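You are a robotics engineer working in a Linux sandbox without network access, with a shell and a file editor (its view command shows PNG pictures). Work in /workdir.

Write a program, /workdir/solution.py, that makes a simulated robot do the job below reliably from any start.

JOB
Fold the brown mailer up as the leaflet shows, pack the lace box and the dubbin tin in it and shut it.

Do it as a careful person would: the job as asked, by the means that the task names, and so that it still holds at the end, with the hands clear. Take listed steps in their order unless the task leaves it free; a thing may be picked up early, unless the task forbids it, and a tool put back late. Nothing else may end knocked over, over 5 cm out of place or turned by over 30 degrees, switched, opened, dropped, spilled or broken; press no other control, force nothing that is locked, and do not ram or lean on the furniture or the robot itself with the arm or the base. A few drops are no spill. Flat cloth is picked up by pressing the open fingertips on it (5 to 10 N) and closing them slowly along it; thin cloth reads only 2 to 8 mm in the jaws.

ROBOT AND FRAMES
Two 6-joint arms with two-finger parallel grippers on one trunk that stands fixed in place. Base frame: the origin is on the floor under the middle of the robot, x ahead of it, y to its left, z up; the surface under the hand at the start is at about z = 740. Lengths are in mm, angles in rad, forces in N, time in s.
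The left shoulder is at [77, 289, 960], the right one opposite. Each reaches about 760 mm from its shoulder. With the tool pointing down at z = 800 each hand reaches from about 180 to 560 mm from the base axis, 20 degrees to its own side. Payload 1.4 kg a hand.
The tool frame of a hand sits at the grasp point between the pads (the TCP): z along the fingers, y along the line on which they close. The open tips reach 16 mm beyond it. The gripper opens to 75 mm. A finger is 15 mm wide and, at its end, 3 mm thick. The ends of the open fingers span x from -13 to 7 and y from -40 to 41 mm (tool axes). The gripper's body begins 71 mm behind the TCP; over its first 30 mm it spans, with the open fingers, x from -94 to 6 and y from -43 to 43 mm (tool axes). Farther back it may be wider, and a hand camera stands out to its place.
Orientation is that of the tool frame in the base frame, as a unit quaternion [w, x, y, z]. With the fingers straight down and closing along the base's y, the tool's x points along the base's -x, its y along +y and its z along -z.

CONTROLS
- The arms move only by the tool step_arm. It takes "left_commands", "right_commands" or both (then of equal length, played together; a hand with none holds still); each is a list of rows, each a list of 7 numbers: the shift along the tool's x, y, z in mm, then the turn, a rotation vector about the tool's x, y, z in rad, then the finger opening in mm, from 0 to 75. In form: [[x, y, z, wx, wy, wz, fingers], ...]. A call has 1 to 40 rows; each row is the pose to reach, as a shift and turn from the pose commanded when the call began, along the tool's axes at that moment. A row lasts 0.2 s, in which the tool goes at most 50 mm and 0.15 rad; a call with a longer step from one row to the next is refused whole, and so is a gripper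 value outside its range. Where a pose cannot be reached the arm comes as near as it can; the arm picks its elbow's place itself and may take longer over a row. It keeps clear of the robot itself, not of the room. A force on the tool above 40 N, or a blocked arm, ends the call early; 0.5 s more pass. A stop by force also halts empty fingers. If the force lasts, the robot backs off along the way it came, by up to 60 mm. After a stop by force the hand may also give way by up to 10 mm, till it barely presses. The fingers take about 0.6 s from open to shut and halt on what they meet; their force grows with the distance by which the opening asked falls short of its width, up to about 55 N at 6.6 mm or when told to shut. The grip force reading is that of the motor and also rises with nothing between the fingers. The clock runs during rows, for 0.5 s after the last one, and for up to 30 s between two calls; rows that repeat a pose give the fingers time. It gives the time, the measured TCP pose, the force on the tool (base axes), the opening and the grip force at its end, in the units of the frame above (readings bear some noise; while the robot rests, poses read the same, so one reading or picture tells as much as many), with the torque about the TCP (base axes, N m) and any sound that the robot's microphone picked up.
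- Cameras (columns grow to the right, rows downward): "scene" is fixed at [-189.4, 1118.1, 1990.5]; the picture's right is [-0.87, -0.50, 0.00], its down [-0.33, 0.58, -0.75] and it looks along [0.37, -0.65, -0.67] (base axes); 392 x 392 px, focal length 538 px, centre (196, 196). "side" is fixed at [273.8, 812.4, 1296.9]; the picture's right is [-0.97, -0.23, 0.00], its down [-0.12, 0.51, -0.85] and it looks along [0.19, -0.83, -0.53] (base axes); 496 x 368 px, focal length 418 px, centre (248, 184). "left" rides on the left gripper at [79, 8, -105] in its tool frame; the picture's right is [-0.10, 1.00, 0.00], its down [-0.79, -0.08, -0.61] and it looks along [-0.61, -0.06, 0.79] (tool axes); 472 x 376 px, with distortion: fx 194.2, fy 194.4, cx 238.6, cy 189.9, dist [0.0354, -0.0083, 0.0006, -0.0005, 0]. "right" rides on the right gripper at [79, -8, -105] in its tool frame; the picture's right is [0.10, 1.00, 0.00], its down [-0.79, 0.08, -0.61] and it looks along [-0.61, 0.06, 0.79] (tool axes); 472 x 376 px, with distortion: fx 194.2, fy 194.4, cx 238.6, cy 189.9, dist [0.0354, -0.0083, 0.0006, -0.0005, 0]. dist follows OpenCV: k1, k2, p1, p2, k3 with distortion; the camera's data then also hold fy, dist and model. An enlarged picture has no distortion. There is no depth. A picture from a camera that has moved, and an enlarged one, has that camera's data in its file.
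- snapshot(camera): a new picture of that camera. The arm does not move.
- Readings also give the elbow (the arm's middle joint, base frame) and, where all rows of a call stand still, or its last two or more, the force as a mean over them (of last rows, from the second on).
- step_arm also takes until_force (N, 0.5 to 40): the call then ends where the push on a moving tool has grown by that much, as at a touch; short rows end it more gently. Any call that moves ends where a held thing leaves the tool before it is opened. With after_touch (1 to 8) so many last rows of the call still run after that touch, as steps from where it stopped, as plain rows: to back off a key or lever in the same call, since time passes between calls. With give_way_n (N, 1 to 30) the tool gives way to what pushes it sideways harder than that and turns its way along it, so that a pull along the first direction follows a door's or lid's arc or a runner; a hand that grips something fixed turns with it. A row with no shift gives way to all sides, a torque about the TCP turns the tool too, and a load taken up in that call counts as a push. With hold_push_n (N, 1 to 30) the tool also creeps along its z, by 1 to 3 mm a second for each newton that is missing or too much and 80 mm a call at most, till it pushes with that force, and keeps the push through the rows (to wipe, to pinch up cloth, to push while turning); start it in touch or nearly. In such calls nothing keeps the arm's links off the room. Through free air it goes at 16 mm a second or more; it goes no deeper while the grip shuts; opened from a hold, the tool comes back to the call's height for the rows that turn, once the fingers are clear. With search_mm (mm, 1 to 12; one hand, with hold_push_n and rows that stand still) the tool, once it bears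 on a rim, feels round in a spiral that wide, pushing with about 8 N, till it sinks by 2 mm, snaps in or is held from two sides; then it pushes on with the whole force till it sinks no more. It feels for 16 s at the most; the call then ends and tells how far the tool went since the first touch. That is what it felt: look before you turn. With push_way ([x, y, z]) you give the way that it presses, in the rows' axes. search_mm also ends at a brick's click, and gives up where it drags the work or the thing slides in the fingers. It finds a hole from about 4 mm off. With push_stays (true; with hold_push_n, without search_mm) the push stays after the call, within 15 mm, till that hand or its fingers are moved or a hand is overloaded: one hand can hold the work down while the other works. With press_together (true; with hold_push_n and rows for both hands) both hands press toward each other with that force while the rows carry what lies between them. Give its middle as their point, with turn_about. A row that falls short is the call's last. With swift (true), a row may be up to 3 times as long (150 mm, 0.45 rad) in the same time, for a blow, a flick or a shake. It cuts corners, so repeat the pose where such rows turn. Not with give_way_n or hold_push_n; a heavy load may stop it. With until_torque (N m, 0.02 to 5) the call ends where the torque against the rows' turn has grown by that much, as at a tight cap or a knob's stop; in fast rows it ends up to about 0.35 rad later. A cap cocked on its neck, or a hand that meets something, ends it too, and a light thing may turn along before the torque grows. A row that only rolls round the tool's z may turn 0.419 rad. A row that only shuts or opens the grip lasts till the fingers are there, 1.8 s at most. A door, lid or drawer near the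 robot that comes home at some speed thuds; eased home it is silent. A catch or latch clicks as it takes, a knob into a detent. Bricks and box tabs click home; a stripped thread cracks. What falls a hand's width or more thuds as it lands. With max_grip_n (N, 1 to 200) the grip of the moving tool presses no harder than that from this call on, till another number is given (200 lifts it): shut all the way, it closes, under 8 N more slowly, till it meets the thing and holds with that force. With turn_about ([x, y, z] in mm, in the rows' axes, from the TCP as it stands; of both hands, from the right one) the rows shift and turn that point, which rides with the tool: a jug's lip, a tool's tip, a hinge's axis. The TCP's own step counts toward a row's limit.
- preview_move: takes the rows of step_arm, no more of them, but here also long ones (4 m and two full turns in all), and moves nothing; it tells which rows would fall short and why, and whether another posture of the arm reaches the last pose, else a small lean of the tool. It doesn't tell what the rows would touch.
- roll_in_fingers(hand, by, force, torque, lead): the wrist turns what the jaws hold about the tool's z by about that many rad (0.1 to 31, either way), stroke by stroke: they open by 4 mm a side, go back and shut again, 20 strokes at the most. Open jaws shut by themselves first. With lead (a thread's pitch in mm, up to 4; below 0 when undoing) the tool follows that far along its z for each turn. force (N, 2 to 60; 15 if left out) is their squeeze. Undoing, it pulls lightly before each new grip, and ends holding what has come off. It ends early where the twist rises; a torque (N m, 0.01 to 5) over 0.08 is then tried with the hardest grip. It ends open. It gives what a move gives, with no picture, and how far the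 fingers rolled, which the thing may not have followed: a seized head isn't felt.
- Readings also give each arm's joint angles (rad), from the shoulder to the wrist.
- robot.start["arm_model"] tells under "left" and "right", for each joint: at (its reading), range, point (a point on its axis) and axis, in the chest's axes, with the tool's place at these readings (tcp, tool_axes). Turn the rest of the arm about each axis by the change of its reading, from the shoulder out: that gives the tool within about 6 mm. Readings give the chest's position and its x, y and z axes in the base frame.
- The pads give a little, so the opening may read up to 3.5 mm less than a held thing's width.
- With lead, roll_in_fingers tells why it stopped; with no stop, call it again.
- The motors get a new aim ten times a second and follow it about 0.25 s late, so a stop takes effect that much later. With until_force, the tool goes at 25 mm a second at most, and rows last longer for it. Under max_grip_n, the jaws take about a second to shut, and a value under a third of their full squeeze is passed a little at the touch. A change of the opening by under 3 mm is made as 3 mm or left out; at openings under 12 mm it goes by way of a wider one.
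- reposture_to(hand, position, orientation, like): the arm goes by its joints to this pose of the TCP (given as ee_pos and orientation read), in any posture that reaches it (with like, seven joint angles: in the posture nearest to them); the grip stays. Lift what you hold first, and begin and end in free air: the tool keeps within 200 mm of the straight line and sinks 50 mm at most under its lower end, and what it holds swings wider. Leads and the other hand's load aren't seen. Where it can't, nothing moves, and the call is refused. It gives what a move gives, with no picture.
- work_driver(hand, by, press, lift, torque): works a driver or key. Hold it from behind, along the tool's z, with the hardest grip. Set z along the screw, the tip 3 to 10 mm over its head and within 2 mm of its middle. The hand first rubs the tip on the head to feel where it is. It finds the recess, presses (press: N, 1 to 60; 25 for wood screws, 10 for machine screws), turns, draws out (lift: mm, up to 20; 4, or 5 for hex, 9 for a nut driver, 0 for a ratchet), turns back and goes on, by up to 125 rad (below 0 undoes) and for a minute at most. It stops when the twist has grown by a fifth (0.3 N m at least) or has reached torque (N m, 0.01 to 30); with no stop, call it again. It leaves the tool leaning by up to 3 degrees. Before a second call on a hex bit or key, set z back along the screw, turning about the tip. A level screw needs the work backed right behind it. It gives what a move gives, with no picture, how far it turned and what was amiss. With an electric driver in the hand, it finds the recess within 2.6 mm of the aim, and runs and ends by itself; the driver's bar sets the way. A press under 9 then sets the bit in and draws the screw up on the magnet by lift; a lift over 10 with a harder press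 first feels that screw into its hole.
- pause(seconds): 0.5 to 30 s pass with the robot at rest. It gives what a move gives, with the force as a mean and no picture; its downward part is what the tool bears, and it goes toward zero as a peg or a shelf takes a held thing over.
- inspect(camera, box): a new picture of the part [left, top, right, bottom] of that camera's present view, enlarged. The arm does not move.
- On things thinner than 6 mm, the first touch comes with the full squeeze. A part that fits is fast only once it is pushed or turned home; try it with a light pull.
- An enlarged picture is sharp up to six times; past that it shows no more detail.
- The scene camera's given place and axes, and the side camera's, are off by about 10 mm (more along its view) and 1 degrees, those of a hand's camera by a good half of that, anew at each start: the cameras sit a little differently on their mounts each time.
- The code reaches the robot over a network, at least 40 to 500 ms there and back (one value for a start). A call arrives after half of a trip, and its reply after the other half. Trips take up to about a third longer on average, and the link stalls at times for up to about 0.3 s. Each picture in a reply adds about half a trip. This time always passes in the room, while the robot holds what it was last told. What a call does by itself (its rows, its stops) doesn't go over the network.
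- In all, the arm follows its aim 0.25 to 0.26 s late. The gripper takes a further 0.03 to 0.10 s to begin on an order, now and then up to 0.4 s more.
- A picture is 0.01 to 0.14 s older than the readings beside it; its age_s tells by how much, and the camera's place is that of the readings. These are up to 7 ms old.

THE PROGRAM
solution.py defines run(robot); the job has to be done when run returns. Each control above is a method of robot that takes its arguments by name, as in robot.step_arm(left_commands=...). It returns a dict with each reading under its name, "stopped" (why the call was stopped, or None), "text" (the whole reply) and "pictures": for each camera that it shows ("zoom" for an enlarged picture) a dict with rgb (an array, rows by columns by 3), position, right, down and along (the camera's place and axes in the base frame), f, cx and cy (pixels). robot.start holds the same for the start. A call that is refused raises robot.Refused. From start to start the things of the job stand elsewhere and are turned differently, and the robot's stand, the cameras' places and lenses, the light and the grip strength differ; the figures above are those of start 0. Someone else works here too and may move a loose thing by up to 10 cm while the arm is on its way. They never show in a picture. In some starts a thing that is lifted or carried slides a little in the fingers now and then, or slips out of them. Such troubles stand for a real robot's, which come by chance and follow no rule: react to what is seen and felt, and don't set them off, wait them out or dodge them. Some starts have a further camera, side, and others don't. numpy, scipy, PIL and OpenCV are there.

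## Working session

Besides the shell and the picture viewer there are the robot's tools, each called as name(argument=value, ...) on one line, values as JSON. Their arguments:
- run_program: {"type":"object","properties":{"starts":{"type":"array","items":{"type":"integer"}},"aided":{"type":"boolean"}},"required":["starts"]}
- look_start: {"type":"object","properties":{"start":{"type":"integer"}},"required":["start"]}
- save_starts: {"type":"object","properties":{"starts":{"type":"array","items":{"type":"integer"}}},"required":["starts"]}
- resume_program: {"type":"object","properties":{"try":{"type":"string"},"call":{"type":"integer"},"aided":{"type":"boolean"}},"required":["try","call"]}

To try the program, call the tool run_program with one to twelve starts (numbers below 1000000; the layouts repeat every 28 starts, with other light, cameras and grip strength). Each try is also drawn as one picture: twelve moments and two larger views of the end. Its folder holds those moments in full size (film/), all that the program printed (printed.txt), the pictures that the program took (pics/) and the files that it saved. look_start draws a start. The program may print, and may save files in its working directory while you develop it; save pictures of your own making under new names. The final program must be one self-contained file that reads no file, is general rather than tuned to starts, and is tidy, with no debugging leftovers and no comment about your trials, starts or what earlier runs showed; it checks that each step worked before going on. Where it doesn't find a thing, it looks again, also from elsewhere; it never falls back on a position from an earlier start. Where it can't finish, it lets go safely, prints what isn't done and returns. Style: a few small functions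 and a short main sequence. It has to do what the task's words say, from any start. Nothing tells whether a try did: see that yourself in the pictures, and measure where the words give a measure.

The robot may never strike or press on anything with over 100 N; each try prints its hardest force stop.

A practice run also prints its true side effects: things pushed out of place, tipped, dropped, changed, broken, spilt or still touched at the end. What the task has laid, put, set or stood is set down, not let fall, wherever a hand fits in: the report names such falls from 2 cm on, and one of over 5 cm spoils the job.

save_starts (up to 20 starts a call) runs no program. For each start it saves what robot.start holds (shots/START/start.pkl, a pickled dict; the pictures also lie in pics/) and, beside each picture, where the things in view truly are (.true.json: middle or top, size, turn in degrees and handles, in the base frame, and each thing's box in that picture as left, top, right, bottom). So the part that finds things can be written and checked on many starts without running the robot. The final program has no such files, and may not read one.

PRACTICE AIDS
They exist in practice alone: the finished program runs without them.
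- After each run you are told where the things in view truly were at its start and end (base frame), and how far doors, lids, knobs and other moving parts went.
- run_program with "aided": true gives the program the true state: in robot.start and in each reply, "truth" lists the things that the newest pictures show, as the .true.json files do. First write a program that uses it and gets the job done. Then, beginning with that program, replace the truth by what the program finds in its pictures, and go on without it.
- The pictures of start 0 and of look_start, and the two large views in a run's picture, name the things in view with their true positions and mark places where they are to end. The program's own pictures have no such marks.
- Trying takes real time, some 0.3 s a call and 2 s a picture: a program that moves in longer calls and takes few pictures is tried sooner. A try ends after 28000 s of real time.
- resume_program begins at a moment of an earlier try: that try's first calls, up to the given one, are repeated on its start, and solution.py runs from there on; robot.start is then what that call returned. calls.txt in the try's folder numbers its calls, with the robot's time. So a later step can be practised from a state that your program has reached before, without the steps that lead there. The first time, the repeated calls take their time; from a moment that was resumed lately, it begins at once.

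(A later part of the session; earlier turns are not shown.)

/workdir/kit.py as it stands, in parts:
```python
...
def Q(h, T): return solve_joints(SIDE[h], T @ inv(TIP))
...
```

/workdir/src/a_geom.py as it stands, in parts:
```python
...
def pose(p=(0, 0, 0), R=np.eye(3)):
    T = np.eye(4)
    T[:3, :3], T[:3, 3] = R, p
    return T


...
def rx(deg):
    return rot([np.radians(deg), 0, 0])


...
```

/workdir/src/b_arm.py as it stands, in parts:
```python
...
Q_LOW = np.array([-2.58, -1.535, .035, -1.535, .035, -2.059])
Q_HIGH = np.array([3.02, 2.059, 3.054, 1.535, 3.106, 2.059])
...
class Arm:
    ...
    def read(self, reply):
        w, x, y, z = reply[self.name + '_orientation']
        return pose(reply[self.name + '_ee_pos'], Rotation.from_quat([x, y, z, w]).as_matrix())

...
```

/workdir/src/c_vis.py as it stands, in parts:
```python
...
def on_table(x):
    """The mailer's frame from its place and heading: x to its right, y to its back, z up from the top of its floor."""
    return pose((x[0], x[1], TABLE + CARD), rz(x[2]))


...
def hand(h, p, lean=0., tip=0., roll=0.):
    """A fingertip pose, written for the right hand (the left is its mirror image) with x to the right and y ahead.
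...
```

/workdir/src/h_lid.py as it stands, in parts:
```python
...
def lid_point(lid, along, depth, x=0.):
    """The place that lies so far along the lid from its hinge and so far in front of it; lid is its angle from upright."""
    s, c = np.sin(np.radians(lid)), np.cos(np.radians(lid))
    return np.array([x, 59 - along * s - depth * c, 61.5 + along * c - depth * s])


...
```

```bash
cd /workdir; cat src/g_fold.py src/h_lid.py src/dev.py
```

```text
# ---------------------------------------------------------------- folding

AXIS = -CARD / 2


def sweep(bench, h, arc, hinge=59, y=0, tilt=(53,), step=12, rest=0):
    """Leads the shut fingertips round a crease; the arc lists radius, angle and the crease's moment in N mm."""
    path = []
    for r, angle, moment in arc:
        p, up = polar((hinge, AXIS), r, angle, np.interp(angle, [0, 30, 100, 140], [0, 4.5, 4.5, 1]), y)
        path.append(bench.spot(h, p, tilt, up * moment / r))
    bench.move({h: path}, step=step, rest=rest)


def overfold(bench, h, first, y):
    """Folds a wall far past upright, so that it springs back to about upright."""
    sweep(bench, h, [(51, angle, 260) for angle in np.linspace(first, 130, 8)], y=y)
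    for k in range(16):
        sweep(bench, h, [(52, min(136 + 3.5 * k, 160), 300 + 70 * k)], y=y, step=3)
        x, _, z = bench.where(h)
        print('   over', k, np.degrees(np.arctan2(z - AXIS, x - 59)).round(), bench.push(h), angles(bench))  #dev
        if np.degrees(np.arctan2(z - AXIS, x - 59)) > 152.5 or norm(bench.push(h)) > 32:
            break
    bench.robot.pause(seconds=8)
    note(bench, 'overfold', h)  #dev
    sweep(bench, h, [(49, angle, 0) for angle in (150, 125, 100, 80, 65)], y=y, step=20)
    bench.move({h: [bench.spot(h, (170, y, 35), (50,)), bench.spot(h, (230, y, 60), (40,)), bench.spot(h, (240, y, 120), (30,))]})


def crease_ends(bench):
    """Lifts the front wall and the tuck off the table."""
    bench.travel({'right': bench.spot('right', (200, -30, 130), (15,))})
    bench.hold('left', (30, -20), (40,), 28, brace=6)
    raise_flap(bench, 'right', 'front', 59, 121.7, -30)
    bench.rise({'left': 80})
    bench.travel({'left': bench.spot('left', (300, -30, 130), (15,))})
    bench.hold('right', (-140, 0), (40,), 28, 70, 6)
    raise_flap(bench, 'left', 'tuck', 236.4, 293.5, 0)
    bench.rise({'right': 80})


def fold_back(bench):
    """The fingertips go under the tuck and raise lid and back wall as one; then they fold the wall alone,
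    while the holding hand turns the lid back and out of the way."""
    h, tilt = 'left', (14,)
    bench.hold('right', (28, 0), tilt, 20, 70)
    bench.travel({h: bench.spot(h, (305, 0, 40), (53,))}, {h: 0})
    bench.move({h: bench.spot(h, (300, 0, 3), (53,))}, step=12)
    sweep(bench, h, [(222, 1, 0), (218, 8, 0), (210, 15, 100), (200, 25, 200), (192, 35, 260)] +
          [(187, angle, 260) for angle in np.linspace(47, 108, 6)], rest=12)
    note(bench, 'pass 1', h)  #dev
    sweep(bench, h, [(190, angle, 0) for angle in (90, 72, 55, 40)], step=25)
    bench.move({h: [bench.spot(h, p, (53,)) for p in ((220, 0, 90), (170, 0, 20), (115, 0, 16))]}, step=20)
    note(bench, 'under', h)  #dev
    overfold(bench, h, 40, 0)
    bench.move({'right': [bench.spot('right', p, tilt) for p in ((28, 0, 3), (35, 0, 50), (160, 0, 110))]})


def fold_front(bench):
    """The left hand comes over the lid and pins the floor; the right folds the front wall."""
    h, tilt = 'right', (0, 20)
    bench.travel({'left': bench.spot('left', (240, -20, 250), (0, 30)), h: bench.spot(h, (220, -25, 110), (45,))})
    bench.move({'left': [bench.spot('left', (10, -20, 250), (0, 30)), bench.spot('left', (10, -10, 60), tilt)]})
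    bench.hold('left', (26, -10), tilt, 20, 30)
    note(bench, 'held', 'left')  #dev
    bench.travel({h: bench.spot(h, (140, -25, 45), (53,))}, {h: 0})
    bench.move({h: [bench.spot(h, p, (53,)) for p in ((130, -25, 4), (112, -25, 4))]}, step=12)
    overfold(bench, h, 22, -25)
    bench.move({'left': [bench.spot('left', p, tilt) for p in ((26, -10, 3), (10, -10, 40), (0, -10, 110))]})


def turn_round(bench, place):
    """Takes the front wall between the left fingers and turns the mailer till its lid is away from the robot."""
    h, tilt = 'left', (0, 15)
    bench.travel({h: bench.spot(h, (-70, -35, 100), tilt), 'right': bench.spot('right', (300, -30, 160), (20,))}, {h: 45})
    bench.move({h: [bench.spot(h, p, tilt) for p in ((-70, -35, 50), (-61, -35, 38))]}, step=15, rest=1)
    bench.move({}, {h: 0}, rest=6, max_grip_n=25)
    note(bench, 'pinched', h)  #dev
    grip, goal = inv(bench.M) @ bench.arms[h].target(), on_table([*place, -90])
    bench.move({h: [pose((0, 0, 1)) @ between(bench.M, goal, t) @ grip for t in np.linspace(.1, 1, 10)]}, turn=.1, rest=2)
    bench.M = goal
    bench.move({}, {h: 45}, rest=2, max_grip_n=200)
    bench.rise({h: 80})


PIN = (10, 15)


def pin_floor(bench, h, p=(22, -8), brace=0):
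    """Pins the floor; the hand's body also keeps the lid from coming forward."""
    bench.hold(h, p, PIN, 23, 130, brace)


def unpin_floor(bench, h):
    x, y, _ = bench.where(h)
    bench.move({h: [bench.spot(h, p, PIN) for p in ((x, y, 3), (x, -15, 40), (x, -30, 135), (x, -50, 170), (200, -40, 170))]})


EAR_WAY = [(175, 114, 25), (126, 111, 14), (138, 82, 11), (138, 60, 11), (130, 42, 16), (118, 30, 21), (102, 24, 23), (84, 24, 20), (68, 28, 18), (57, 36, 18)]
EAR_TILTS = {-1: [(50, 12, 90)] * 6 + [(50, 5, 90), (48, -3, 86), (46, -9, 80), (45, -12, 78)],
             1: [(54, 6, 35)] * 6 + [(54, 10, 45), (52, 13, 62), (50, 16, 82), (50, 17, 95)]}


def fold_ears(bench, h):
    """One fingertip leads each ear round its crease and far past square, so that it springs back to about square.
    It pushes low and rises as it goes, which keeps the ear from rubbing on the side flap."""
    for s, tilts in EAR_TILTS.items():
        way = [bench.spot(h, (x, s * y, z), tilt, (0, s * (x < 60), 0)) for (x, y, z), tilt in zip(EAR_WAY, tilts)]
        bench.travel({h: bench.spot(h, (200, s * 110, 70), tilts[0])}, {h: 0})
        bench.move({h: way[:5]}, step=12)
        note(bench, f'{s} ear half', h)  #dev
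        bench.move({h: way[5:]}, step=12, rest=20)
        note(bench, f'{s} ear', h)  #dev
        bench.move({h: [bench.spot(h, (x, s * y, z), tilts[-2]) for x, y, z in ((76, 29, 25), (104, 30, 45), (130, 25, 85), (180, 10, 120))]}, step=15)
        note(bench, f'{s} ear off', h)  #dev


def square_walls(bench, h):
    """Nudges the front wall and, by a wing of the lid, the back wall until their ears stand on the floor."""
    for way, tilt in (([(170, -90, 110), (72, -88, 48), (72, -59, 46), (72, -88, 48), (170, -90, 110)], (50, 12, 90)),
                      ([(190, 150, 135), (122, 150, 122), (122, 100, 122), (122, 135, 122), (190, 135, 135)], (50, 15, 0))):
        bench.travel({h: bench.spot(h, way[0], tilt)}, {h: 0})
        bench.move({h: [bench.spot(h, p, tilt) for p in way[1:3]]}, step=12)
        note(bench, 'nudge', h)  #dev
        bench.move({h: [bench.spot(h, p, tilt) for p in way[3:]]}, step=12)
        note(bench, 'nudged', h)  #dev


def straddle(bench, h, stages):
    """Leads the inner fingertip through places (x, z, lean, gap, push down) by a side wall, making up for the arm's softness."""
    lag = np.zeros(3)
    for x, z, lean, gap, down in stages:
        goal = np.array([x, -10, z])
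        for _ in range(3):
            bench.move({h: bench.spot(h, goal + lag, (lean, 20), (0, 0, -down), -gap / 2)}, {h: gap}, step=8, turn=.08)
            miss = goal - bench.where(h, -bench.reply[h + '_finger_gap'] / 2)
            if norm(miss[::2]) < 2 or norm(bench.push(h)) > 12:
                break
            lag = np.clip(lag + .7 * miss, -12, 12)
        note(bench, f'jaw {x} {z} lag{lag}', h, -gap / 2)  #dev
        if norm(bench.push(h)) > 20:
            return False
    return True


def roll_side(bench, h):
    """Folds the outer wall up against the ears, rolls the inner wall over them with the open jaws and pinches it upright."""
    tilt = (50, 20)
    bench.travel({h: bench.spot(h, (250, -10, 45), tilt)}, {h: 0})
    bench.move({h: bench.spot(h, (240, -10, 4), tilt)}, step=12)
    sweep(bench, h, [(108, angle, 100) for angle in (3, 12, 25, 40, 55)] + [(98, 68, 100)], 98.3, -10, tilt)
    bench.move({h: bench.spot(h, (126, -10, 88), (44, 20), pad=-20)}, {h: 40}, step=12)
    note(bench, 'side up', h, -20)  #dev
    if straddle(bench, h, ((100, 85, 40, 40, 0), (88, 82, 40, 40, 1), (80, 75, 40, 40, 4), (76, 66, 40, 40, 5), (73, 58, 40, 40, 4),
                           (71, 51, 37, 37, 4), (71, 43, 28, 34, 4), (73, 34, 15, 30, 3), (72, 26, 6, 33, 1), (70, 19, 0, 36, 0))):
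        seat_tabs(bench, h)
    bench.rise({h: 70})


def seat_tabs(bench, h):
    """Pinches the rolled wall upright, then eases the grip while pushing down, so that the pads stroke its tabs into their slots."""
    tilt, clicks = (0, 20), bench.clicks
    bench.move({h: [bench.spot(h, (95, -10, z), tilt) for z in (19, 22)]}, {h: 0}, step=3, rest=6)
    note(bench, 'pinched', h)  #dev
    for grip in (200, 26, 19, 13):
        bench.move({h: bench.spot(h, (95, -10, 21), tilt, (0, 0, -22))}, step=3, rest=3, max_grip_n=grip)
        note(bench, f'grip {grip}', h)  #dev
        if bench.clicks >= clicks + 2:
            break
    bench.move({h: bench.spot(h, bench.where(h), tilt)}, step=5)
    bench.move({}, {h: 30}, rest=3, max_grip_n=200)


def press_home(bench, h, clicks):
    """Presses on the rolled wall's top until it is level and so many clicks have been heard."""
    tilt = (50, 12)
    bench.move({h: bench.spot(h, (76, 0, 82), tilt)}, {h: 0})
    for n in (0, 10, 20, 25, 29, 33, 37):
        bench.move({h: bench.spot(h, (76, 0, 61), tilt, (n / 5, 0, -n))}, step=3, rest=1)
        note(bench, f'press {n}', h)  #dev
        if -bench.push(h)[2] > (15 if bench.clicks >= clicks else 28):
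            break
    bench.move({h: [bench.spot(h, p, tilt) for p in ((76, 0, 64), (76, 0, 80), (150, 0, 120))]}, step=12)


# ---------------------------------------------------------------- the lid

OPEN = -27


def lid_point(lid, along, depth, x=0.):
    """The place that lies so far along the lid from its hinge and so far in front of it; lid is its angle from upright."""
    s, c = np.sin(np.radians(lid)), np.cos(np.radians(lid))
    return np.array([x, 59 - along * s - depth * c, 61.5 + along * c - depth * s])


def tuck_point(lid, tuck, r, x, behind=0.):
    s, c = np.sin(np.radians(tuck)), np.cos(np.radians(tuck))
    return lid_point(lid, 114.4 + r * c + behind * s, r * s - behind * c, x)


def astride(bench, h, p, slope, back=0.):
    """The pose in which the jaws, coming from the side, straddle a panel that slopes forward by so much from upright."""
    return bench.frame @ pose(p * [-SIDE[h], 1, 1], rx(slope)) @ hand(h, (0, 0, 0), 58, 0, 90) @ pose((0, 0, -back))


def crease_wing(bench, h, tight=15):
    """The near finger sweeps a wing round onto the lid, and the jaws pinch it down, so that it springs back to square."""
    def jaws(x, depth, gap):
        return astride(bench, h, lid_point(OPEN, 58, depth - gap / 2, x), OPEN), gap

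    bench.travel({h: jaws(190, -5, 56)[0]}, {h: 56})
    bench.move({h: [jaws(165, -20, 56)[0], jaws(126, -18, 56)[0]]}, step=14)
    if bench.lead(h, [jaws(122, 8, 56), jaws(110, 24, 56), jaws(94, 32, 56), jaws(78, 33, 56), jaws(70, 33, 40), jaws(54, 29, 34)]):
        bench.move({h: jaws(54, tight - 1.5, tight)[0]}, {h: tight}, step=5, rest=22)
        note(bench, 'pinched', h)  #dev
    bench.move({h: jaws(60, 36, 48)[0]}, {h: 48}, step=8)
    bench.move({h: [jaws(x, 36, 48)[0] for x in (110, 190)]}, step=14)
    note(bench, 'wing off', h)  #dev


def crease_tuck(bench, h):
    """Takes the tuck by its corner and folds it past square."""
    def grip(lid, tuck, back=0):
        return astride(bench, h, tuck_point(lid, tuck, 30, 60), lid + tuck, back)

    bench.travel({h: grip(OPEN, 12, 75)}, {h: 56})
    bench.move({h: grip(OPEN, 12)}, step=14, rest=1)
    bench.move({}, {h: 0}, rest=6, max_grip_n=25)
    note(bench, 'gripped', h)  #dev
    bench.move({h: [grip(lid, tuck) for lid, tuck in zip(np.linspace(OPEN, -38, 9), np.linspace(12, 110, 9))]}, turn=.1, rest=16)
    note(bench, 'folded', h)  #dev
    bench.move({h: [grip(-35, 86), grip(-30, 62)]}, turn=.1)
    bench.move({}, {h: 40}, rest=3, max_grip_n=200)
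    bench.move({h: grip(-30, 62, 90)}, step=14)
    note(bench, 'tuck off', h)  #dev


def lower_lid(bench, h):
    """Pushes the lid half way down, which takes its wings inside the side walls."""
    tilt = (55, 0)
    bench.travel({h: bench.spot(h, lid_point(OPEN, 92, -30, 150), tilt)}, {h: 0})
    bench.move({h: bench.spot(h, lid_point(OPEN, 92, -30, 50), tilt)}, step=16)
    for lid in (-20, 0, 15, 30, 45, 60):
        bench.move({h: bench.spot(h, lid_point(lid, 92, -5, 50), tilt)}, step=9)
        note(bench, f'lid {lid}', h)  #dev
    bench.move({h: [bench.spot(h, lid_point(35, 100, -25, x), tilt) for x in (60, 130)]}, step=14)
    note(bench, 'let go', h)  #dev


def tuck_in(bench, h):
    """The open jaws straddle the lid's front crease: one finger folds the tuck under, the other lowers the lid."""
    gap = 46

    def jaws(lid, tuck):
        return bench.spot(h, tuck_point(lid, tuck, 36, 10, 4), (8, max(lid - 27, 15), 90), pad=-gap / 2), gap

    def on_lid(lid, gap, newtons=0):
        return bench.spot(h, lid_point(lid, 90, -3, 10), (8, 12, 90), (0, 0, -newtons), gap / 2)

    bench.travel({h: pose((0, 0, 25)) @ jaws(30, 35)[0]}, {h: gap})
    bench.lead(h, [jaws(*angles) for angles in ((38, 45), (42, 60), (43, 78), (44, 97), (45, 114), (53, 114), (60, 114), (67, 112))])
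    bench.move({h: on_lid(69, gap)}, step=7)
    note(bench, 'turned', h, gap / 2)  #dev
    bench.move({h: on_lid(71, 75)}, {h: 75}, step=5)
    for lid, n in ((80, 0), (90, 3), (90, 12)):
        bench.move({h: on_lid(lid, 75, n)}, step=5, rest=3)
        note(bench, f'press {lid} {n}', h, 37.5)  #dev
    bench.move({h: [on_lid(89, 75), pose((0, 0, 90)) @ on_lid(89, 75)]}, step=12)
    note(bench, 'off', h)  #dev


def pin_wall(bench, h):
    bench.hold(h, (94, 0, 61), (50, 5), 18, 45)
import pickle, os, time
np.set_printoptions(precision=1, suppress=True, linewidth=200)
LOG = []
class Spy:
    def __init__(s, robot): s.robot = robot; s.start = robot.start; s.Refused = robot.Refused; s.truth = {}; s.n = 0
    def __getattr__(s, name):
        def f(**kw):
            r = getattr(s.robot, name)(**kw); s.n += 1
            if r.get('truth'): s.fresh = {t['name'].replace('brown mailer ', ''): t for t in r['truth']}; s.truth.update(s.fresh)
            if r.get('stopped') and 'until_force' not in kw: print('STOP', s.n, r['stopped'])
            for l in r['text'].split('\n'):
                if any(k in l for k in ('sound', 'short', 'heard')): print('  #', s.n, l[:230])
            LOG.append(dict(n=s.n, name=name, r={k: v for k, v in r.items() if k not in ('text', 'pictures')}))
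            return r
        return f
_play = Rig.play
def play(self, rows, options):
    r = _play(self, rows, options); LOG[-1]['cmd'] = {h: a.command.copy() for h, a in self.arms.items()}; LOG[-1]['gap'] = {h: a.gap for h, a in self.arms.items()}; LOG[-1]['M'] = getattr(self, 'M', None); LOG[-1]['angles'] = dict(self.angles); return r
Rig.play = play
def tipview(rig, h, w=45):
    return rig.robot.inspect(camera=h, box=[238 - int(w * 1.25), 170 - w, 238 + int(w * 1.25), 170 + w])['pictures']['zoom']
def short(n): return ''.join(w[0] for w in n.split())
def angles(rig):
    T = rig.robot.fresh; m = T.get('brown mailer', {})
    return f"M{m.get('centre')},{m.get('yaw')},t{m.get('tilt')} " + ' '.join(f"{short(n)}={t['now']:.0f}" for n, t in sorted(T.items(), key=lambda v: short(v[0])) if 'now' in t and abs(t['now']) > .5)
def show(rig, tag='', M=None, hands=SIDE):
    I = inv(M) if M is not None else np.eye(4); o = []
    for h in hands:
        T = rig.at(h); C = rig.arms[h].target()
        o.append(f"{h[0]} p{(I@T)[:3,3]} e{I[:3,:3]@(T-C)[:3,3]} F{I[:3,:3]@rig.force(h)} g{rig.reply[h+'_finger_gap']}")
    print(f"{tag} #{rig.robot.n}", ' | '.join(o))
def zoom(rig, cam, P, rad):
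    c = FIXED[cam]
    u = pixels(c, apply(inv(camera_pose(c)), P)); w = rad * c['f'] / norm(P - c['position']); H, W = c['rgb'].shape[:2]
    box = [int(np.clip(v, 0, m)) for v, m in zip([u[0] - w * W / H, u[1] - w, u[0] + w * W / H, u[1] + w], (W, H, W, H))]
    return rig.robot.inspect(camera=cam, box=box)['pictures']['zoom']
def peek(rig, M, tag='', cam='side', rad=150, at=(0, 0, 40)):
    zoom(rig, cam, apply(M, at), rad); print(tag, f'#{rig.robot.n}', angles(rig))
def true_M(robot):
    m = [t for t in robot.start['truth'] if t['name'] == 'brown mailer'][0]
    return on_table([*m['centre'][:2], m['yaw']])
def save(rig, **kw):
    pickle.dump(dict(log=LOG, arms={h: dict(vars(a)) for h, a in rig.arms.items()}, fixed=FIXED, **kw), open('log.pkl', 'wb'))
import signal, hashlib, traceback
def _dog(*a): raise RuntimeError('watchdog')
def key(robot): return hashlib.md5(repr([robot.start['left_ee_pos'], robot.start['right_ee_pos'], robot.start['pictures']['scene']['position']]).encode()).hexdigest()[:8]
FIXED = {}
def run(robot):
    try: signal.signal(signal.SIGVTALRM, _dog); signal.setitimer(signal.ITIMER_VIRTUAL, 900)
    except Exception as e: print('no watchdog', e)
    G = {}; FIXED.update({c: v for c, v in robot.start.get('pictures', {}).items() if c in ('scene', 'side')})
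    try: main(Spy(robot), G)
    except Exception: print(traceback.format_exc()[-700:])
    if 'rig' in G: save(G['rig'], M=G.get('M'))
def resume(robot, G, run, n):
    import glob
    d = pickle.load(open(glob.glob(f'/workdir/runs/{run}*')[0] + '/log.pkl', 'rb')); e = [e for e in d['log'] if 'cmd' in e and e['n'] <= n][-1]
    rig = G['rig'] = Bench.__new__(Bench); rig.robot = robot; rig.reply = e['r']; rig.arms = {}; robot.n = n; LOG.extend(v for v in d['log'] if v['n'] <= n)
    for h in SIDE:
        a = rig.arms[h] = Arm.__new__(Arm); vars(a).update(d['arms'][h]); a.command = e['cmd'][h]; a.gap = e.get('gap', {h: a.gap})[h]
    FIXED.update(d.get('fixed') or pickle.load(open('/workdir/shots/0/start.pkl', 'rb'))['pictures']); M = G['M'] = rig.M = d['M'] if e.get('M') is None else e['M']
    rig.angles = dict(e.get('angles', {})); rig.clicks = 0
    return rig, M
VIEWS = [((110, -40, 130), 0, 0, 0), ((60, 10, 90), 35, 0, 0), ((30, -30, 90), 45, 0, 70), ((60, -20, 110), 10, 25, 100), ((40, -60, 100), 0, 35, 40),
         ((90, 0, 80), 20, -15, 20), ((110, 20, 90), 20, 0, -50), ((20, 0, 70), 25, -5, 40)]
def quick(robot, G):
    rig = G['rig'] = Bench(robot); f = f'/workdir/cache/{key(robot)}.pkl'
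    if os.path.exists(f):
        M, e = pickle.load(open(f, 'rb'))
        for h in SIDE: rig.arms[h].errors = e[h]
    else:
        M = true_M(robot); F = on_table([*M[:2, 3], -90]); views = []
        for h in SIDE:
            o = OTHER[h]; rig.move({o: rig.arms[o].swing(rig.at(o), pose([300, SIDE[o] * 400, 930], DOWN))})
            for v in VIEWS:
                T = F @ hand(h, *v)
                if rig.arms[h].solve(T)[1] < .08: continue
                rig.move({h: rig.arms[h].swing(rig.arms[h].target(), T)}, rest=2, step=40)
                c = rig.look(h); r = fit_outline(c, inv(rig.eye(c)) @ M)
                if r: views.append((c, *r))
        M, res = calibrate(rig, views, M); print(M[:3, 3], heading(M), res)
        pickle.dump((M, {h: a.errors for h, a in rig.arms.items()}), open(f, 'wb'))
    G['M'] = rig.M = M
    rig.move({h: rig.arms[h].swing(rig.arms[h].target(), M @ hand(h, (150, -30, 130), 15)) for h in SIDE}, {h: 0 for h in SIDE})
    return rig, M

_look = Rig.look
def look(self, cam):
    c = _look(self, cam); LOG[-1].update(pic={k: v for k, v in c.items() if k != 'shades'}, eye=self.eye(c), M=self.M, angles=dict(self.angles)); return c
Rig.look = look
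def rep(rig, tag, h, pad=0, look=True):
    if look: rig.look(h)
    print(tag, f'#{rig.robot.n}', rig.where(h, pad), 'F', rig.push(h), angles(rig) if look else '')
def seen(rig, hands, doubt=None, near=600):
    t = time.process_time(); s = rig.measure(hands, doubt, near)
    print(f'  seen #{rig.robot.n}', rig.M[:2, 3], f'{heading(rig.M):.1f} s={s:.1f}', {short(k): round(v) for k, v in rig.angles.items()}, f'{time.process_time()-t:.1f}s', '| true', angles(rig))
L, R = 'left', 'right'
def park(b, hands=SIDE, x=150): b.travel({h: b.spot(h, (x, -30, 130), (15,)) for h in hands})
PEEK = [0]
def note(b, tag, h=None, pad=0):
    if PEEK[0]:
        zoom(b, 'side' if 'side' in FIXED else 'scene', apply(b.M, (0, 10, 60)), PEEK[0])
    elif h: b.look(h)
    print(tag, f'#{b.robot.n}', *((b.where(h, pad), 'F', b.push(h), f"g{b.reply[h + '_finger_gap']:.0f}") if h else ()), angles(b) if hasattr(b.robot, 'fresh') else '')
```

```bash
cd /workdir; cat dry.py t.py t2.py kit.py clear.py src/x12.py src/x13.py src/x14.py b.sh p.sh last.py
```

```text
"""Offline run of bench functions against the clearance model (dev only)."""
exec(open('/workdir/kit.py').read())
import inspect
L, R = 'left', 'right'
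def note(*a, **k): pass
SOFT0 = SOFTNESS.copy()
class Dry(Bench):
    def __init__(s, M, soft=False):
        global SOFTNESS
        SOFTNESS = SOFT0 * soft; s.soft = soft
        st = pickle.load(open('/workdir/shots/0/start.pkl', 'rb'))
        s.arms = {h: Arm(h, st) for h in SIDE}; s.M = M; s.angles = {}; s.sets = [{}]; s.lim = 12; s.skip = (); s.n = s.clicks = 0; s.reply = dict(st, stopped=None); s.on = True; s.robot = type('R', (), dict(pause=lambda **k: 0))
    def at(s, h): return s.arms[h].target()
    def force(s, h): return np.zeros(3)
    def measure(s, *a, **k): return 1.
    def put(s, **hands):
        for h, (p, t) in hands.items(): s.arms[h].command = s.arms[h].aim(s.spot(h, p, t)); s.arms[h].gap = 0
    def play(s, rows, options):
        s.n += 1; n = len(next(iter(rows.values()))); worst = {}; prev = None; mg = 9
        for k in range(n):
            for h in rows: s.arms[h].command = rows[h][k]
            if not s.on: continue
            T = {h: s.arms[h].target() for h in SIDE}
            if prev is not None and all(abs(T[h] - prev[h]).max() < 1e-6 for h in SIDE): continue
            prev = T; qs = {h: Q(h, T[h])[0] for h in SIDE}; mg = min([mg] + [Q(h, T[h])[1] for h in rows])
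            for i, a in enumerate(s.sets[:1] if s.soft else s.sets):
                for key, v in clearances(qs, {h: s.arms[h].gap for h in SIDE}, None if s.soft else s.M, a).items():
                    if key[0] == 'L': v -= 25
                    elif s.soft or key[0] not in [h[0] for h in rows] or 'finger-table' in key and v > 2: continue
                    if v < worst.get(key, (s.lim,))[0] and not any(w in key for w in s.skip): worst[key] = v, k, i
        f = [x for x in inspect.stack()[1:] if x.function not in ('move', 'travel', 'rise', 'sweep', 'hold')][0]
        if worst or mg < .1: print(f'{f.function}:{f.lineno} n{n} m{mg:.2f}', ' '.join(f'{k}={v[0]:.0f}@{v[1]}s{v[2]}' for k, v in sorted(worst.items(), key=lambda kv: kv[1])[:5]))
A, B = on_table([370, -40, 0]), on_table([400, 0, -90])
exec(open('/workdir/dry.py').read())
BOX = dict(back=89, front=90, **{f'{h} {e}':90 for h in SIDE for e in ('front ear','back ear','outer','top','inner')})
for soft,x,y in ((0,385,0),(1,405,0)):
    b = Dry(on_table([x,y,-90]),soft); b.put(left=((200, -30, 130), (15,)), right=((200, -30, 130), (15,)))
    b.sets = [dict(BOX, lid=-27, tuck=12,**{'left wing':92})]; b.lim=14; b.skip=('ear','right wing')
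    pin_floor(b,L,(15,-2)); crease_wing(b,R); b.sets=[dict(BOX, lid=l, tuck=t,**{'left wing':92,'right wing':92}) for l,t in ((-33,60),(-36,85),(-38,110))]; b.skip=('ear','rfinger-tuck')
    crease_tuck(b,R); b.sets=[dict(BOX, lid=-28, tuck=60,**{'left wing':92,'right wing':92})]; unpin_floor(b,L); b.put(right=((200, -30, 130), (15,)))
    pin_wall(b,L); b.sets=[dict(BOX, lid=l, tuck=60,**{'left wing':92,'right wing':92}) for l in (-28,20,60)]; b.skip=('ear','rfinger','rbody','rcam','rwrist')
    lower_lid(b,R); tuck_in(b,R); print()
exec(open('/workdir/kit.py').read())
BOX = dict(back=89, front=90, **{f'{h} {e}':90 for h in SIDE for e in ('front ear','back ear','outer','top','inner','wing')})
def cases(v):
    x,lean,tip,roll,pl,pr=v; out=[]
    for bx,(lid,tuck) in ((405,(30,55)),(370,(45,116)),(370,(67,113)),(405,(67,113))):
        M=on_table([bx,0,-90])
        out.append((M,dict(BOX,lid=lid,tuck=tuck),dict(left=((x,67,42),(lean,tip,roll),0), right=(tuck_point(lid,tuck,36,-x),(pl,max(lid-27,15),pr),46,(0,23,0)))))
    out.append((on_table([405,0,-90]),dict(BOX,lid=30,tuck=55),dict(left=((x+60,85,110),(lean,tip,roll),0))))
    return out
for seed in (0,1):
    v=search(cases,(10,45,0,45,10,90),(-10,25,-10,0,0,90),(40,55,15,100,20,90),n=120,skip=('lfinger-back','rfinger-tuck','rfinger-lid','lfinger-lid','rfinger-front','ear'),seed=seed,cap=35)
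    for c in cases(v): test('',c[0],c[1],lim=40,**c[2])
import glob, pickle
for f in sorted(glob.glob('/workdir/src/[a-w]_*.py')): exec(compile(open(f).read(), f, 'exec'))
exec(open('/workdir/clear.py').read())
np.set_printoptions(precision=1, suppress=True, linewidth=200)
def Q(h, T): return solve_joints(SIDE[h], T @ inv(TIP))
def test(tag, M, angles, pic=False, lim=25, **hands):
    qs, gaps, mg = {}, {}, []
    for h in SIDE:
        p, a, gap, *c = hands.get(h, ((300, -50, 150), (10,), 0))
        qs[h], m = Q(h, M @ hand(h, p, *a) @ pose(-np.array(c[0] if c else (0, 0, 0)))); gaps[h] = gap
        if h in hands: mg.append(f'{h[0]}{m:.2f}' + ('' if m > .1 else str(qs[h])))
    d = clearances(qs, gaps, M, angles)
    print(tag, *mg, ' '.join(f'{k}={v:.0f}' for k, v in sorted(d.items(), key=lambda kv: kv[1])[:6] if v < lim))
    if pic: draw(qs, gaps, M, angles)
def worst(M, angles, hands, skip=()):
    qs, gaps, m = {}, {}, 99
    for h in SIDE:
        p, a, gap, *c = hands.get(h, ((300, -50, 150), (10,), 0))
        qs[h], mg = Q(h, M @ hand(h, p, *a) @ pose(-np.array(c[0] if c else (0, 0, 0)))); gaps[h] = gap
        if h in hands: m = min(m, mg * 100)
    d = clearances(qs, gaps, M, angles); d['reach'] = m
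    for k in d:
        if 'finger-table' in k: d[k] *= 2
    return min((v, k) for k, v in d.items() if not any(s in k for s in skip))
def search(cases, x0, lo, hi, n=150, skip=(), seed=0, cap=30):
    """cases(x) -> list of (M, angles, hands)"""
    rng = np.random.default_rng(seed); lo, hi = np.array(lo, float), np.array(hi, float)
    def f(x, bar=-1e9):
        w = (99, '')
        for c in cases(x):
            w = min(w, worst(*c, skip))
            if w[0] <= bar: break
        return w
    x = np.array(x0, float); b = f(x)
    for i in range(n):
        if b[0] >= cap: break
        y = np.clip(x + (hi - lo) * rng.normal(size=len(x)) * rng.choice([.05, .15, .4]) * (rng.random(len(x)) < .6), lo, hi); v = f(y, b[0])
        if v[0] > b[0]: x, b = y, v
    print(np.round(x), f'{b[0]:.0f}', b[1]); return x
"""Offline clearance model (dev only). Exec'd after solution.py's definitions."""
from scipy.spatial import cKDTree
def _box(lo, hi, st=8):
    g = np.stack(np.meshgrid(*[np.linspace(a, b, max(2, int((b - a) / st) + 1)) for a, b in zip(lo, hi)]), -1).reshape(-1, 3)
    return g[((g == lo) | (g == hi)).any(1)]
def _cyl(a, b, r, st=10):
    a, b = np.array(a, float), np.array(b, float); d = (b - a) / norm(b - a); u = np.cross(d, [.3, .5, .81]); u /= norm(u); v = np.cross(d, u)
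    th = np.linspace(0, 2 * np.pi, max(6, int(6.3 * r / st)), endpoint=False); ring = np.outer(np.cos(th), u) + np.outer(np.sin(th), v)
    return np.vstack([a + (b - a) * t + r * ring for t in np.linspace(0, 1, int(norm(b - a) / st) + 2)] + [e + r * .5 * ring for e in (a, b)])
def _finger():
    P = []
    for z in np.r_[0:12:2, 12:86:4]:
        t = np.interp(z, [0, 27, 68, 85], [2.6, 7, 24, 5]); x0 = np.interp(z, [0, 3, 50, 75], [-4, -8, -49, -94])
        for x in np.linspace(x0, 6 if z else 4, max(3, int((6 - x0) / 5))): P += [(x, 0, -z), (x, t, -z)]
    return np.array(P)
FING = _finger()
BODY = np.vstack([_box((-94, -43, -105), (6, 43, -85)), _cyl((-44, 0, -105), (-44, 0, -213), 30), _box((-92, -20, -150), (-70, 20, -108))])
CAM = np.vstack([_cyl((-16, 0, -138), (80, 0, -135), 6), _cyl((76, 0, -118), (104, 0, -152), 17)])
def cloud(s, q, gap):
    L = links(s, q); T = L[-1] @ TIP
    f = FING + [0, gap / 2, 0]
    return dict(finger=apply(T, np.vstack([f, f * [1, -1, 1]])), body=apply(T, BODY), cam=apply(T, CAM + [0, 8 * s, 0]),
        wrist=np.vstack([apply(L[3], _cyl((-70, 0, 74), (35, 0, 74), 32)), apply(L[3], _cyl((0, -45, 0), (0, 45, 0), 33)), _cyl(L[2][:3, 3], L[3][:3, 3], 28, 16)]))
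TIPMASK = np.tile(FING[:, 2] > -13, 2)
def panel_dist(name, angles, P):
    Q = apply(inv(folded(name, angles)), P); poly = np.array(PANELS[name][3], float)
    a, b = poly, np.roll(poly, -1, 0); d = b - a; w = Q[:, None, :2] - a
    t = np.clip((w * d).sum(2) / (d * d).sum(1), 0, 1); e = norm(w - t[..., None] * d, axis=2).min(1)
    cr = d[:, 0] * w[..., 1] - d[:, 1] * w[..., 0]; inside = (cr >= -1e-6).all(1) | (cr <= 1e-6).all(1)
    return np.hypot(np.where(inside, 0, e), Q[:, 2] + 1.5) - 1.5
def clearances(qs, gaps, M, angles):
    C = {h: cloud(SIDE[h], qs[h], gaps[h]) for h in SIDE}; out = {}
    t = {k: cKDTree(v) for k, v in C['right'].items()}
    for a, P in C['left'].items():
        for b in t: out[f'L{a}-R{b}'] = t[b].query(P, distance_upper_bound=60)[0].min()
    for h in SIDE:
        c = dict(C[h]); c['finger'] = c['finger'][~TIPMASK]
        for a, P in c.items():
            out[f'{h[0]}{a}-table'] = P[:, 2].min() - 740 + (5 if a == 'finger' else 0)
            if a != 'finger': out[f'{h[0]}{a}-platform'] = np.hypot(np.maximum(P[:, 0] - 135, 0), np.maximum(P[:, 2] - 905, 0)).min()
            if M is None: continue
            Q = apply(inv(M), P); Q = Q[Q[:, 2] < 260]
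            if len(Q):
                for n in PANELS:
                    if abs(folded(n, angles) - np.eye(4)).max() > 1e-3: out[f'{h[0]}{a}-{n}'] = panel_dist(n, angles, Q).min()
    return out
def draw(qs, gaps, M, angles, file='/workdir/v/d.png'):
    im = np.full((420, 1260, 3), 255, np.uint8); I = inv(M)
    views = [lambda P: np.c_[210 + .7 * P[:, 0], 230 - .7 * P[:, 1]], lambda P: np.c_[630 + .7 * P[:, 0], 360 - .7 * P[:, 2]], lambda P: np.c_[1050 + .7 * P[:, 1], 360 - .7 * P[:, 2]]]
    for v in views:
        for h, col in (('left', (200, 0, 0)), ('right', (0, 0, 200))):
            for P in cloud(SIDE[h], qs[h], gaps[h]).values():
                for u in v(apply(I, P)).astype(int):
                    if 0 <= u[0] < 1260 and 0 <= u[1] < 420: im[u[1], u[0]] = col
        for n in PANELS: cv2.polylines(im, [v(apply(folded(n, angles), np.c_[PANELS[n][3], np.zeros(len(PANELS[n][3]))])).astype(np.int32)], True, (0, 130, 0), 1)
    cv2.imwrite(file, im)
BOX = dict(back=89, front=90, **{f'{h} {e}': 90 for h in SIDE for e in ('front ear', 'back ear', 'outer', 'top', 'inner')})
def main(robot, G):
    b, M = resume(robot, G, '053', 383); b.angles.update(BOX)
    unpin_floor(b, R); seen(b, (L, R), {'lid': 6})
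    prop_lid(b, R); note(b, 'pinned', R)
    crease_wing(b, L); b.angles['left wing'] = 62
    unpin_floor(b, R, PROP); seen(b, (L, R), {'lid': 6, 'left wing': 11})
    prop_lid(b, L); note(b, 'pinned', L)
    crease_wing(b, R); PEEK[0] = 170; crease_tuck(b, R); b.angles.update({'right wing': 62, 'tuck': 58})
    unpin_floor(b, L, PROP); park(b, x=200); seen(b, (L, R), {'lid': 6, 'left wing': 11, 'right wing': 11, 'tuck': 11})
    wings_in(b); b.angles.update({'right wing': 88, 'left wing': 88, 'lid': 45}); park(b, x=200); seen(b, (L, R), {'lid': 11, 'tuck': 5})
def main(robot, G):
    b, M = resume(robot, G, '039', 186); PEEK[0] = 0
    roll_side(b, R); note(b, 'done', R)
def main(robot, G):
    b, M = resume(robot, G, '043', 110); h = R
    sweep(b, h, [(49, angle, 260) for angle in np.linspace(22, 116, 7)], y=-25)
    for a, m in ((124, 260), (130, 260), (136, 300), (141, 400), (146, 500), (150, 570), (154, 640), (158, 720)):
        sweep(b, h, [(49, a, m)], y=-25, step=3)
        note(b, f'{a}', h); print('     L', b.where(L), b.push(L), b.reply['left_wrist_torque'])
        if a in (136, 146): zoom(b, 'scene', apply(b.M, (0, 0, 60)), 200); zoom(b, 'side', apply(b.M, (0, 0, 60)), 200)
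        if b.reply['stopped']: print(b.reply['text'][:900]); break
#!/bin/bash
cd /workdir; cat src/[a-w]_*.py src/dev.py $(for a in "$@"; do echo src/$a.py; done) > solution.py; python3 -m py_compile solution.py
#!/bin/bash
d=$(ls -d /workdir/runs/* | tail -1); [ -n "$1" ] && d=$(ls -d /workdir/runs/$1* | head -1)
sed -E 's/ [lr][bf]e=(89|90)//g; s/ [lr]iw=8[45]//g; s/ [lr]ow=90//g; s/ [lr]wt=9[45]//g; s/ [fb]w=90//g; s/.[a-z]+.: (90|89),? ?//g; s/, 741.0//; s/\.0([],])/\1/g; s/,t0//; s/  +/ /g' $d/printed.txt | cut -c1-200
import glob,pickle,cv2,numpy as np
def last(k=-1): return sorted(glob.glob('/workdir/runs/*'))[k]
def log(d=None): return pickle.load(open((d or last())+'/log.pkl','rb'))
def grid(ims,nc,out='/workdir/v/a.png',sc=1):
    ims=[cv2.resize(i,None,fx=sc,fy=sc,interpolation=cv2.INTER_CUBIC if sc>1 else cv2.INTER_AREA) for i in ims]
    H=max(i.shape[0] for i in ims); W=max(i.shape[1] for i in ims); nr=(len(ims)+nc-1)//nc
    o=np.zeros((nr*H,nc*W,3),np.uint8)
    for k,im in enumerate(ims): o[k//nc*H:k//nc*H+im.shape[0],k%nc*W:k%nc*W+im.shape[1]]=im
    cv2.imwrite(out,o)
if __name__=='__main__':
    import sys
    d=last() if len(sys.argv)<5 else glob.glob(f'/workdir/runs/{sys.argv[4]}*')[0]
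    fs=[f for f in sorted(glob.glob(d+'/pics/*.png')) if '/000_' not in f and any(k in f.split('/')[-1] for k in sys.argv[1].split(','))]
    ims=[]
    for f in fs:
        im=cv2.imread(f); im=np.clip(im.astype(float)*1.35,0,255).astype(np.uint8); cv2.putText(im,f.split('/')[-1][:-4],(3,16),0,.55,(0,255,255),1); ims.append(im)
    grid(ims,int(sys.argv[2]),sc=float(sys.argv[3])); print(d,len(ims))
```

```bash
cd /workdir; cat src/x11.py src/x10.py; cat lg.py hist.py ov.py; ls runs | tail -15; nproc; free -g
```

```text
def sweep(b, h, points, y=0, tilt=(53,), hinge=(59, -1.5), moment=260, rest=0, step=8):
    path = []
    for r, d, *m in points:
        p, n = polar(hinge, r, d, 4.5 if d > 15 else 0, y); path.append(b.spot(h, p, tilt, n * (m[0] if m else moment) / r))
    b.move({h: path}, step=step, rest=rest)
def main(robot, G):
    b, M = resume(robot, G, '031', 90); b.angles = {'front': 18, 'tuck': 25}; pk = lambda: peek(b, b.M, rad=200, at=(0, 30, 60))
    h, a = L, (53,)
    sweep(b, h, ((222, 3), (218, 8), (210, 15), (200, 25), (192, 35), (188, 45), (187, 58), (186, 70), (186, 82), (185, 95)), step=14); rep(b, '95', L)
    sweep(b, h, ((185, 108), (184, 122)), rest=8, step=14); rep(b, '122', L); pk()
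    sweep(b, h, [(188, d, 0) for d in (105, 88, 70, 55)], step=25)
    b.move({h: [b.spot(h, p, a) for p in ((190, 0, 110), (150, 0, 30), (115, 0, 22))]}, step=20); rep(b, 'low', L); pk()
    sweep(b, h, [(50, d, 0) for d in (45, 55)] + [(50, d) for d in (65, 78, 90, 105, 120)]); rep(b, '120', L)
    sweep(b, h, [(50, 133, 300), (50, 146, 450)], rest=2); rep(b, '146', L); pk()
    b.move({R: [b.spot(R, (35, 0, 3), (55,)), b.spot(R, (50, 0, 25), (55,)), b.spot(R, (75, 0, 70), (55,))]}, step=10); rep(b, 'up', R)
    path = []
    for d in (140, 125, 110, 98):
        p, n = polar((0, 21), 100, d); path.append(b.spot(R, (-p[0] + 4, 0, p[2]), (55,), (n[0] * 3, 0, -n[2] * 3)))
    b.move({R: path}, step=15, rest=8); rep(b, f'lid {d}', R); pk()
    b.move({R: b.spot(R, (170, 0, 120), (45,))})
    sweep(b, h, [(50, d, 0) for d in (140, 120, 100, 80, 60)]); b.move({h: b.spot(h, (170, 0, 40), a)}, step=20); rep(b, 'off', L); pk()
    b.move({h: b.spot(h, (230, -30, 150), (25,))}); seen(b, (L, R), {'back': 40, 'lid': 15, 'front': 5, 'tuck': 8})
def sweep(b, h, points, y=0, tilt=(53,), hinge=(59, -1.5), moment=260, rest=0):
    path = []
    for r, d, *m in points:
        p, n = polar(hinge, r, d, 4.5 if d > 15 else 0, y); path.append(b.spot(h, p, tilt, n * (m[0] if m else moment) / r))
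    b.move({h: path}, step=8, rest=rest)
def main(robot, G):
    b, M = resume(robot, G, '031', 52); pk = lambda: peek(b, b.M, rad=200, at=(0, 30, 60))
    a = (50,)
    b.move({R: [b.spot(R, (140, -25, 30), a, pad=37.5)]}); b.move({R: b.spot(R, (140, -25, 25), a)}, {R: 0})
    b.move({R: [b.spot(R, p, a) for p in ((130, -25, 5), (112, -25, 5))]}, step=8); rep(b, 'in', R)
    sweep(b, R, [(48, d) for d in (25, 40, 55)], -25, a); rep(b, '55', R)
    sweep(b, R, [(48, d) for d in (70, 85, 100, 115, 130, 145)], -25, a); rep(b, '145', R)
    sweep(b, R, [(48, 155, 700)], -25, a, rest=10); rep(b, '155', R); rep(b, ' L', L, 0, False); pk()
    sweep(b, R, [(48, d, 0) for d in (145, 125, 105, 85, 65)], -25, a)
    b.move({R: b.spot(R, (150, -25, 90), (30,))}); b.rise({L: 90}); seen(b, (L, R), {'front': 40}); pk()
    b.travel({L: b.spot(L, (300, -30, 130), (15,)), R: b.spot(R, (100, 0, 130), (30,))})
    b.hold(R, (-140, 0), (35,), 28, 110, 6); rep(b, 'hold', R, 0, False)
    raise_flap(b, L, 236.4, 293.5, 0, 60, lambda t: 0)
    b.move({R: b.spot(R, (-100, 0, 120), (25,))}); seen(b, (L, R), {'front': 5, 'tuck': 15})
    b.hold(R, (32, 0), (5, 20), height=100); rep(b, 'hold', R); pk()
    h, a = L, (53,)
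    b.travel({h: b.spot(h, (305, 0, 40), a)}, {h: 0})
    b.move({h: [b.spot(h, (300, 0, 3), a), b.spot(h, (282, 0, 3), a)]}, step=8)
    sweep(b, h, ((222, 3), (218, 8), (210, 15), (200, 25), (190, 35), (186, 45), (184, 58), (182, 70)), rest=3); rep(b, '70', L); pk()
    b.move({h: [b.spot(h, p, a) for p in ((180, 0, 145), (230, 0, 95), (220, 0, 30), (170, 0, 8), (143, 0, 6))]}, step=20); rep(b, 'low', L); pk()
    sweep(b, h, [(50, 38), (50, 50), (50, 62)]); rep(b, '62', L)
    sweep(b, h, [(50, d) for d in (75, 90, 105, 120)]); rep(b, '120', L); pk()
    sweep(b, h, [(50, d, 500) for d in (133, 145)]); rep(b, '145', L); pk()
    sweep(b, h, [(50, 155, 900)], rest=10); rep(b, '155', L); rep(b, ' R', R, 0, False); pk()
    sweep(b, h, [(50, d, 0) for d in (145, 125, 105, 85, 65)]); b.move({h: b.spot(h, (170, 0, 40), a)}, rest=2)
    b.rise({R: 110}); rep(b, 'off', L); pk()
"""python3 lg.py run n0 n1 hand pad : fingertip place/force per call"""
exec(open('/workdir/kit.py').read())
import sys
d = pickle.load(open(glob.glob(f'/workdir/runs/{sys.argv[1]}*')[0] + '/log.pkl', 'rb'))
b = Bench.__new__(Bench); b.arms = {}
for h in SIDE: a = b.arms[h] = Arm.__new__(Arm); vars(a).update(d['arms'][h])
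h = {'l': 'left', 'r': 'right'}[sys.argv[4]]; pad = float(sys.argv[5])
for e in d['log']:
    if int(sys.argv[2]) <= e['n'] <= int(sys.argv[3]) and 'cmd' in e:
        b.reply, b.M = e['r'], e['M']; print(e['n'], b.where(h, pad), b.push(h), e['gap'][h], '| other', b.where(OTHER[h]), b.push(OTHER[h]))
import sys,glob,pickle
d=pickle.load(open(glob.glob(f'/workdir/runs/{sys.argv[1]}*')[0]+'/log.pkl','rb'))
n0,n1=int(sys.argv[2]),int(sys.argv[3]); keys=sys.argv[4].split(',')
short=lambda n:''.join(w[0] for w in n.replace('brown mailer ','').split())
prev=None
for e in d['log']:
    if not n0<=e['n']<=n1 or not e['r'].get('truth'): continue
    T={short(t['name']):t for t in e['r']['truth'] if 'now' in t}
    s=' '.join(f"{k}={T[k]['now']:.1f}" for k in keys if k in T)
    if s!=prev: print(e['n'],e['name'],f"t={e['r'].get('time',0):.0f}",s)
    prev=s
"""overlay of the model on logged pictures: python3 ov.py run n1 n2 ..."""
exec(open('/workdir/kit.py').read())
import sys
from last import grid
def overlay(c, E, M, an, sc=2):
    im = cv2.resize(np.clip(c['rgb'][..., ::-1] * 1.3, 0, 255).astype(np.uint8), None, fx=sc, fy=sc, interpolation=cv2.INTER_CUBIC)
    for n in PANELS:
        P = apply(inv(E) @ M @ folded(n, an), RIMS[n][0] if len(RIMS[n][0]) else CORNERS[n]); P = P[P[:, 2] > 20]
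        for u in (pixels(c, P) + .5) * sc: cv2.circle(im, (int(u[0]), int(u[1])), 1, (0, 255, 255), -1)
    return im
if __name__ == '__main__':
    d = pickle.load(open(glob.glob(f'/workdir/runs/{sys.argv[1]}*')[0] + '/log.pkl', 'rb')); ims = []
    for n in map(int, sys.argv[2:]):
        e = [e for e in d['log'] if e['n'] == n][0]; nx = [v for v in d['log'] if v['n'] > n and 'cmd' in v][0]
        ims.append(overlay(e['pic'], e['eye'], nx['M'], nx['angles']))
    grid(ims, 2, sc=.85)
041_start0
042_start0
043_start0
044_start0
045_start0
046_start0
047_start0
048_start0
049_start0
050_start0
051_start0
052_start0
053_start0
054_start0
055_start0
2
               total        used        free      shared  buff/cache   available
Mem:               3           0           3           0           0           3
Swap:              0           0           0
```

```bash
cd /workdir; cat > t3.py <<'E'
exec(open('/workdir/kit.py').read())
for bx in (375,400):
  F=on_table([bx,0,-90])
  for slope in (-27,-18):
    for lean in (45,58,70,80):
        o=[]
        for x,d in ((170,-48),(126,-46),(110,-4),(78,5),(54,6)):
            T=F@pose(lid_point(-27,58,d,x),rx(slope))@hand('right',(0,0,0),lean,0,90)
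            q,m=Q('right',T); o.append(f'{m:.2f}({np.argmin(np.minimum(q-Q_LOW,Q_HIGH-q))})')
        print(bx,slope,lean,*o)
E
python3 t3.py
```

```text
375 -27 45 -0.44(3) -0.41(3) -0.02(3) 0.08(3) 0.12(3)
375 -27 58 -0.39(3) -0.15(3) 0.16(3) 0.32(3) 0.41(3)
375 -27 70 -0.33(3) 0.03(3) 0.29(4) 0.28(4) 0.28(4)
375 -27 80 -0.49(3) 0.08(3) 0.13(4) 0.12(4) 0.14(4)
375 -18 45 -0.00(3) 0.11(3) 0.29(3) 0.37(3) 0.42(3)
375 -18 58 0.05(3) 0.24(3) 0.42(3) 0.49(4) 0.50(4)
375 -18 70 0.00(3) 0.30(4) 0.30(4) 0.30(4) 0.31(4)
375 -18 80 -0.23(3) 0.14(4) 0.13(4) 0.14(4) 0.17(4)
400 -27 45 -0.64(3) -0.62(3) -0.35(3) -0.31(3) -0.32(3)
400 -27 58 -0.54(3) -0.47(3) -0.00(3) 0.17(3) 0.27(3)
400 -27 70 -0.47(3) -0.35(3) 0.18(3) 0.28(4) 0.28(4)
400 -27 80 -0.59(3) -0.15(3) 0.13(4) 0.12(4) 0.14(4)
400 -18 45 -0.38(3) -0.36(3) 0.16(3) 0.25(3) 0.29(3)
400 -18 58 -0.31(3) 0.05(3) 0.31(3) 0.47(3) 0.50(4)
400 -18 70 -0.23(3) 0.17(3) 0.30(4) 0.30(4) 0.31(4)
400 -18 80 -0.50(3) 0.14(4) 0.13(4) 0.14(4) 0.16(4)
```

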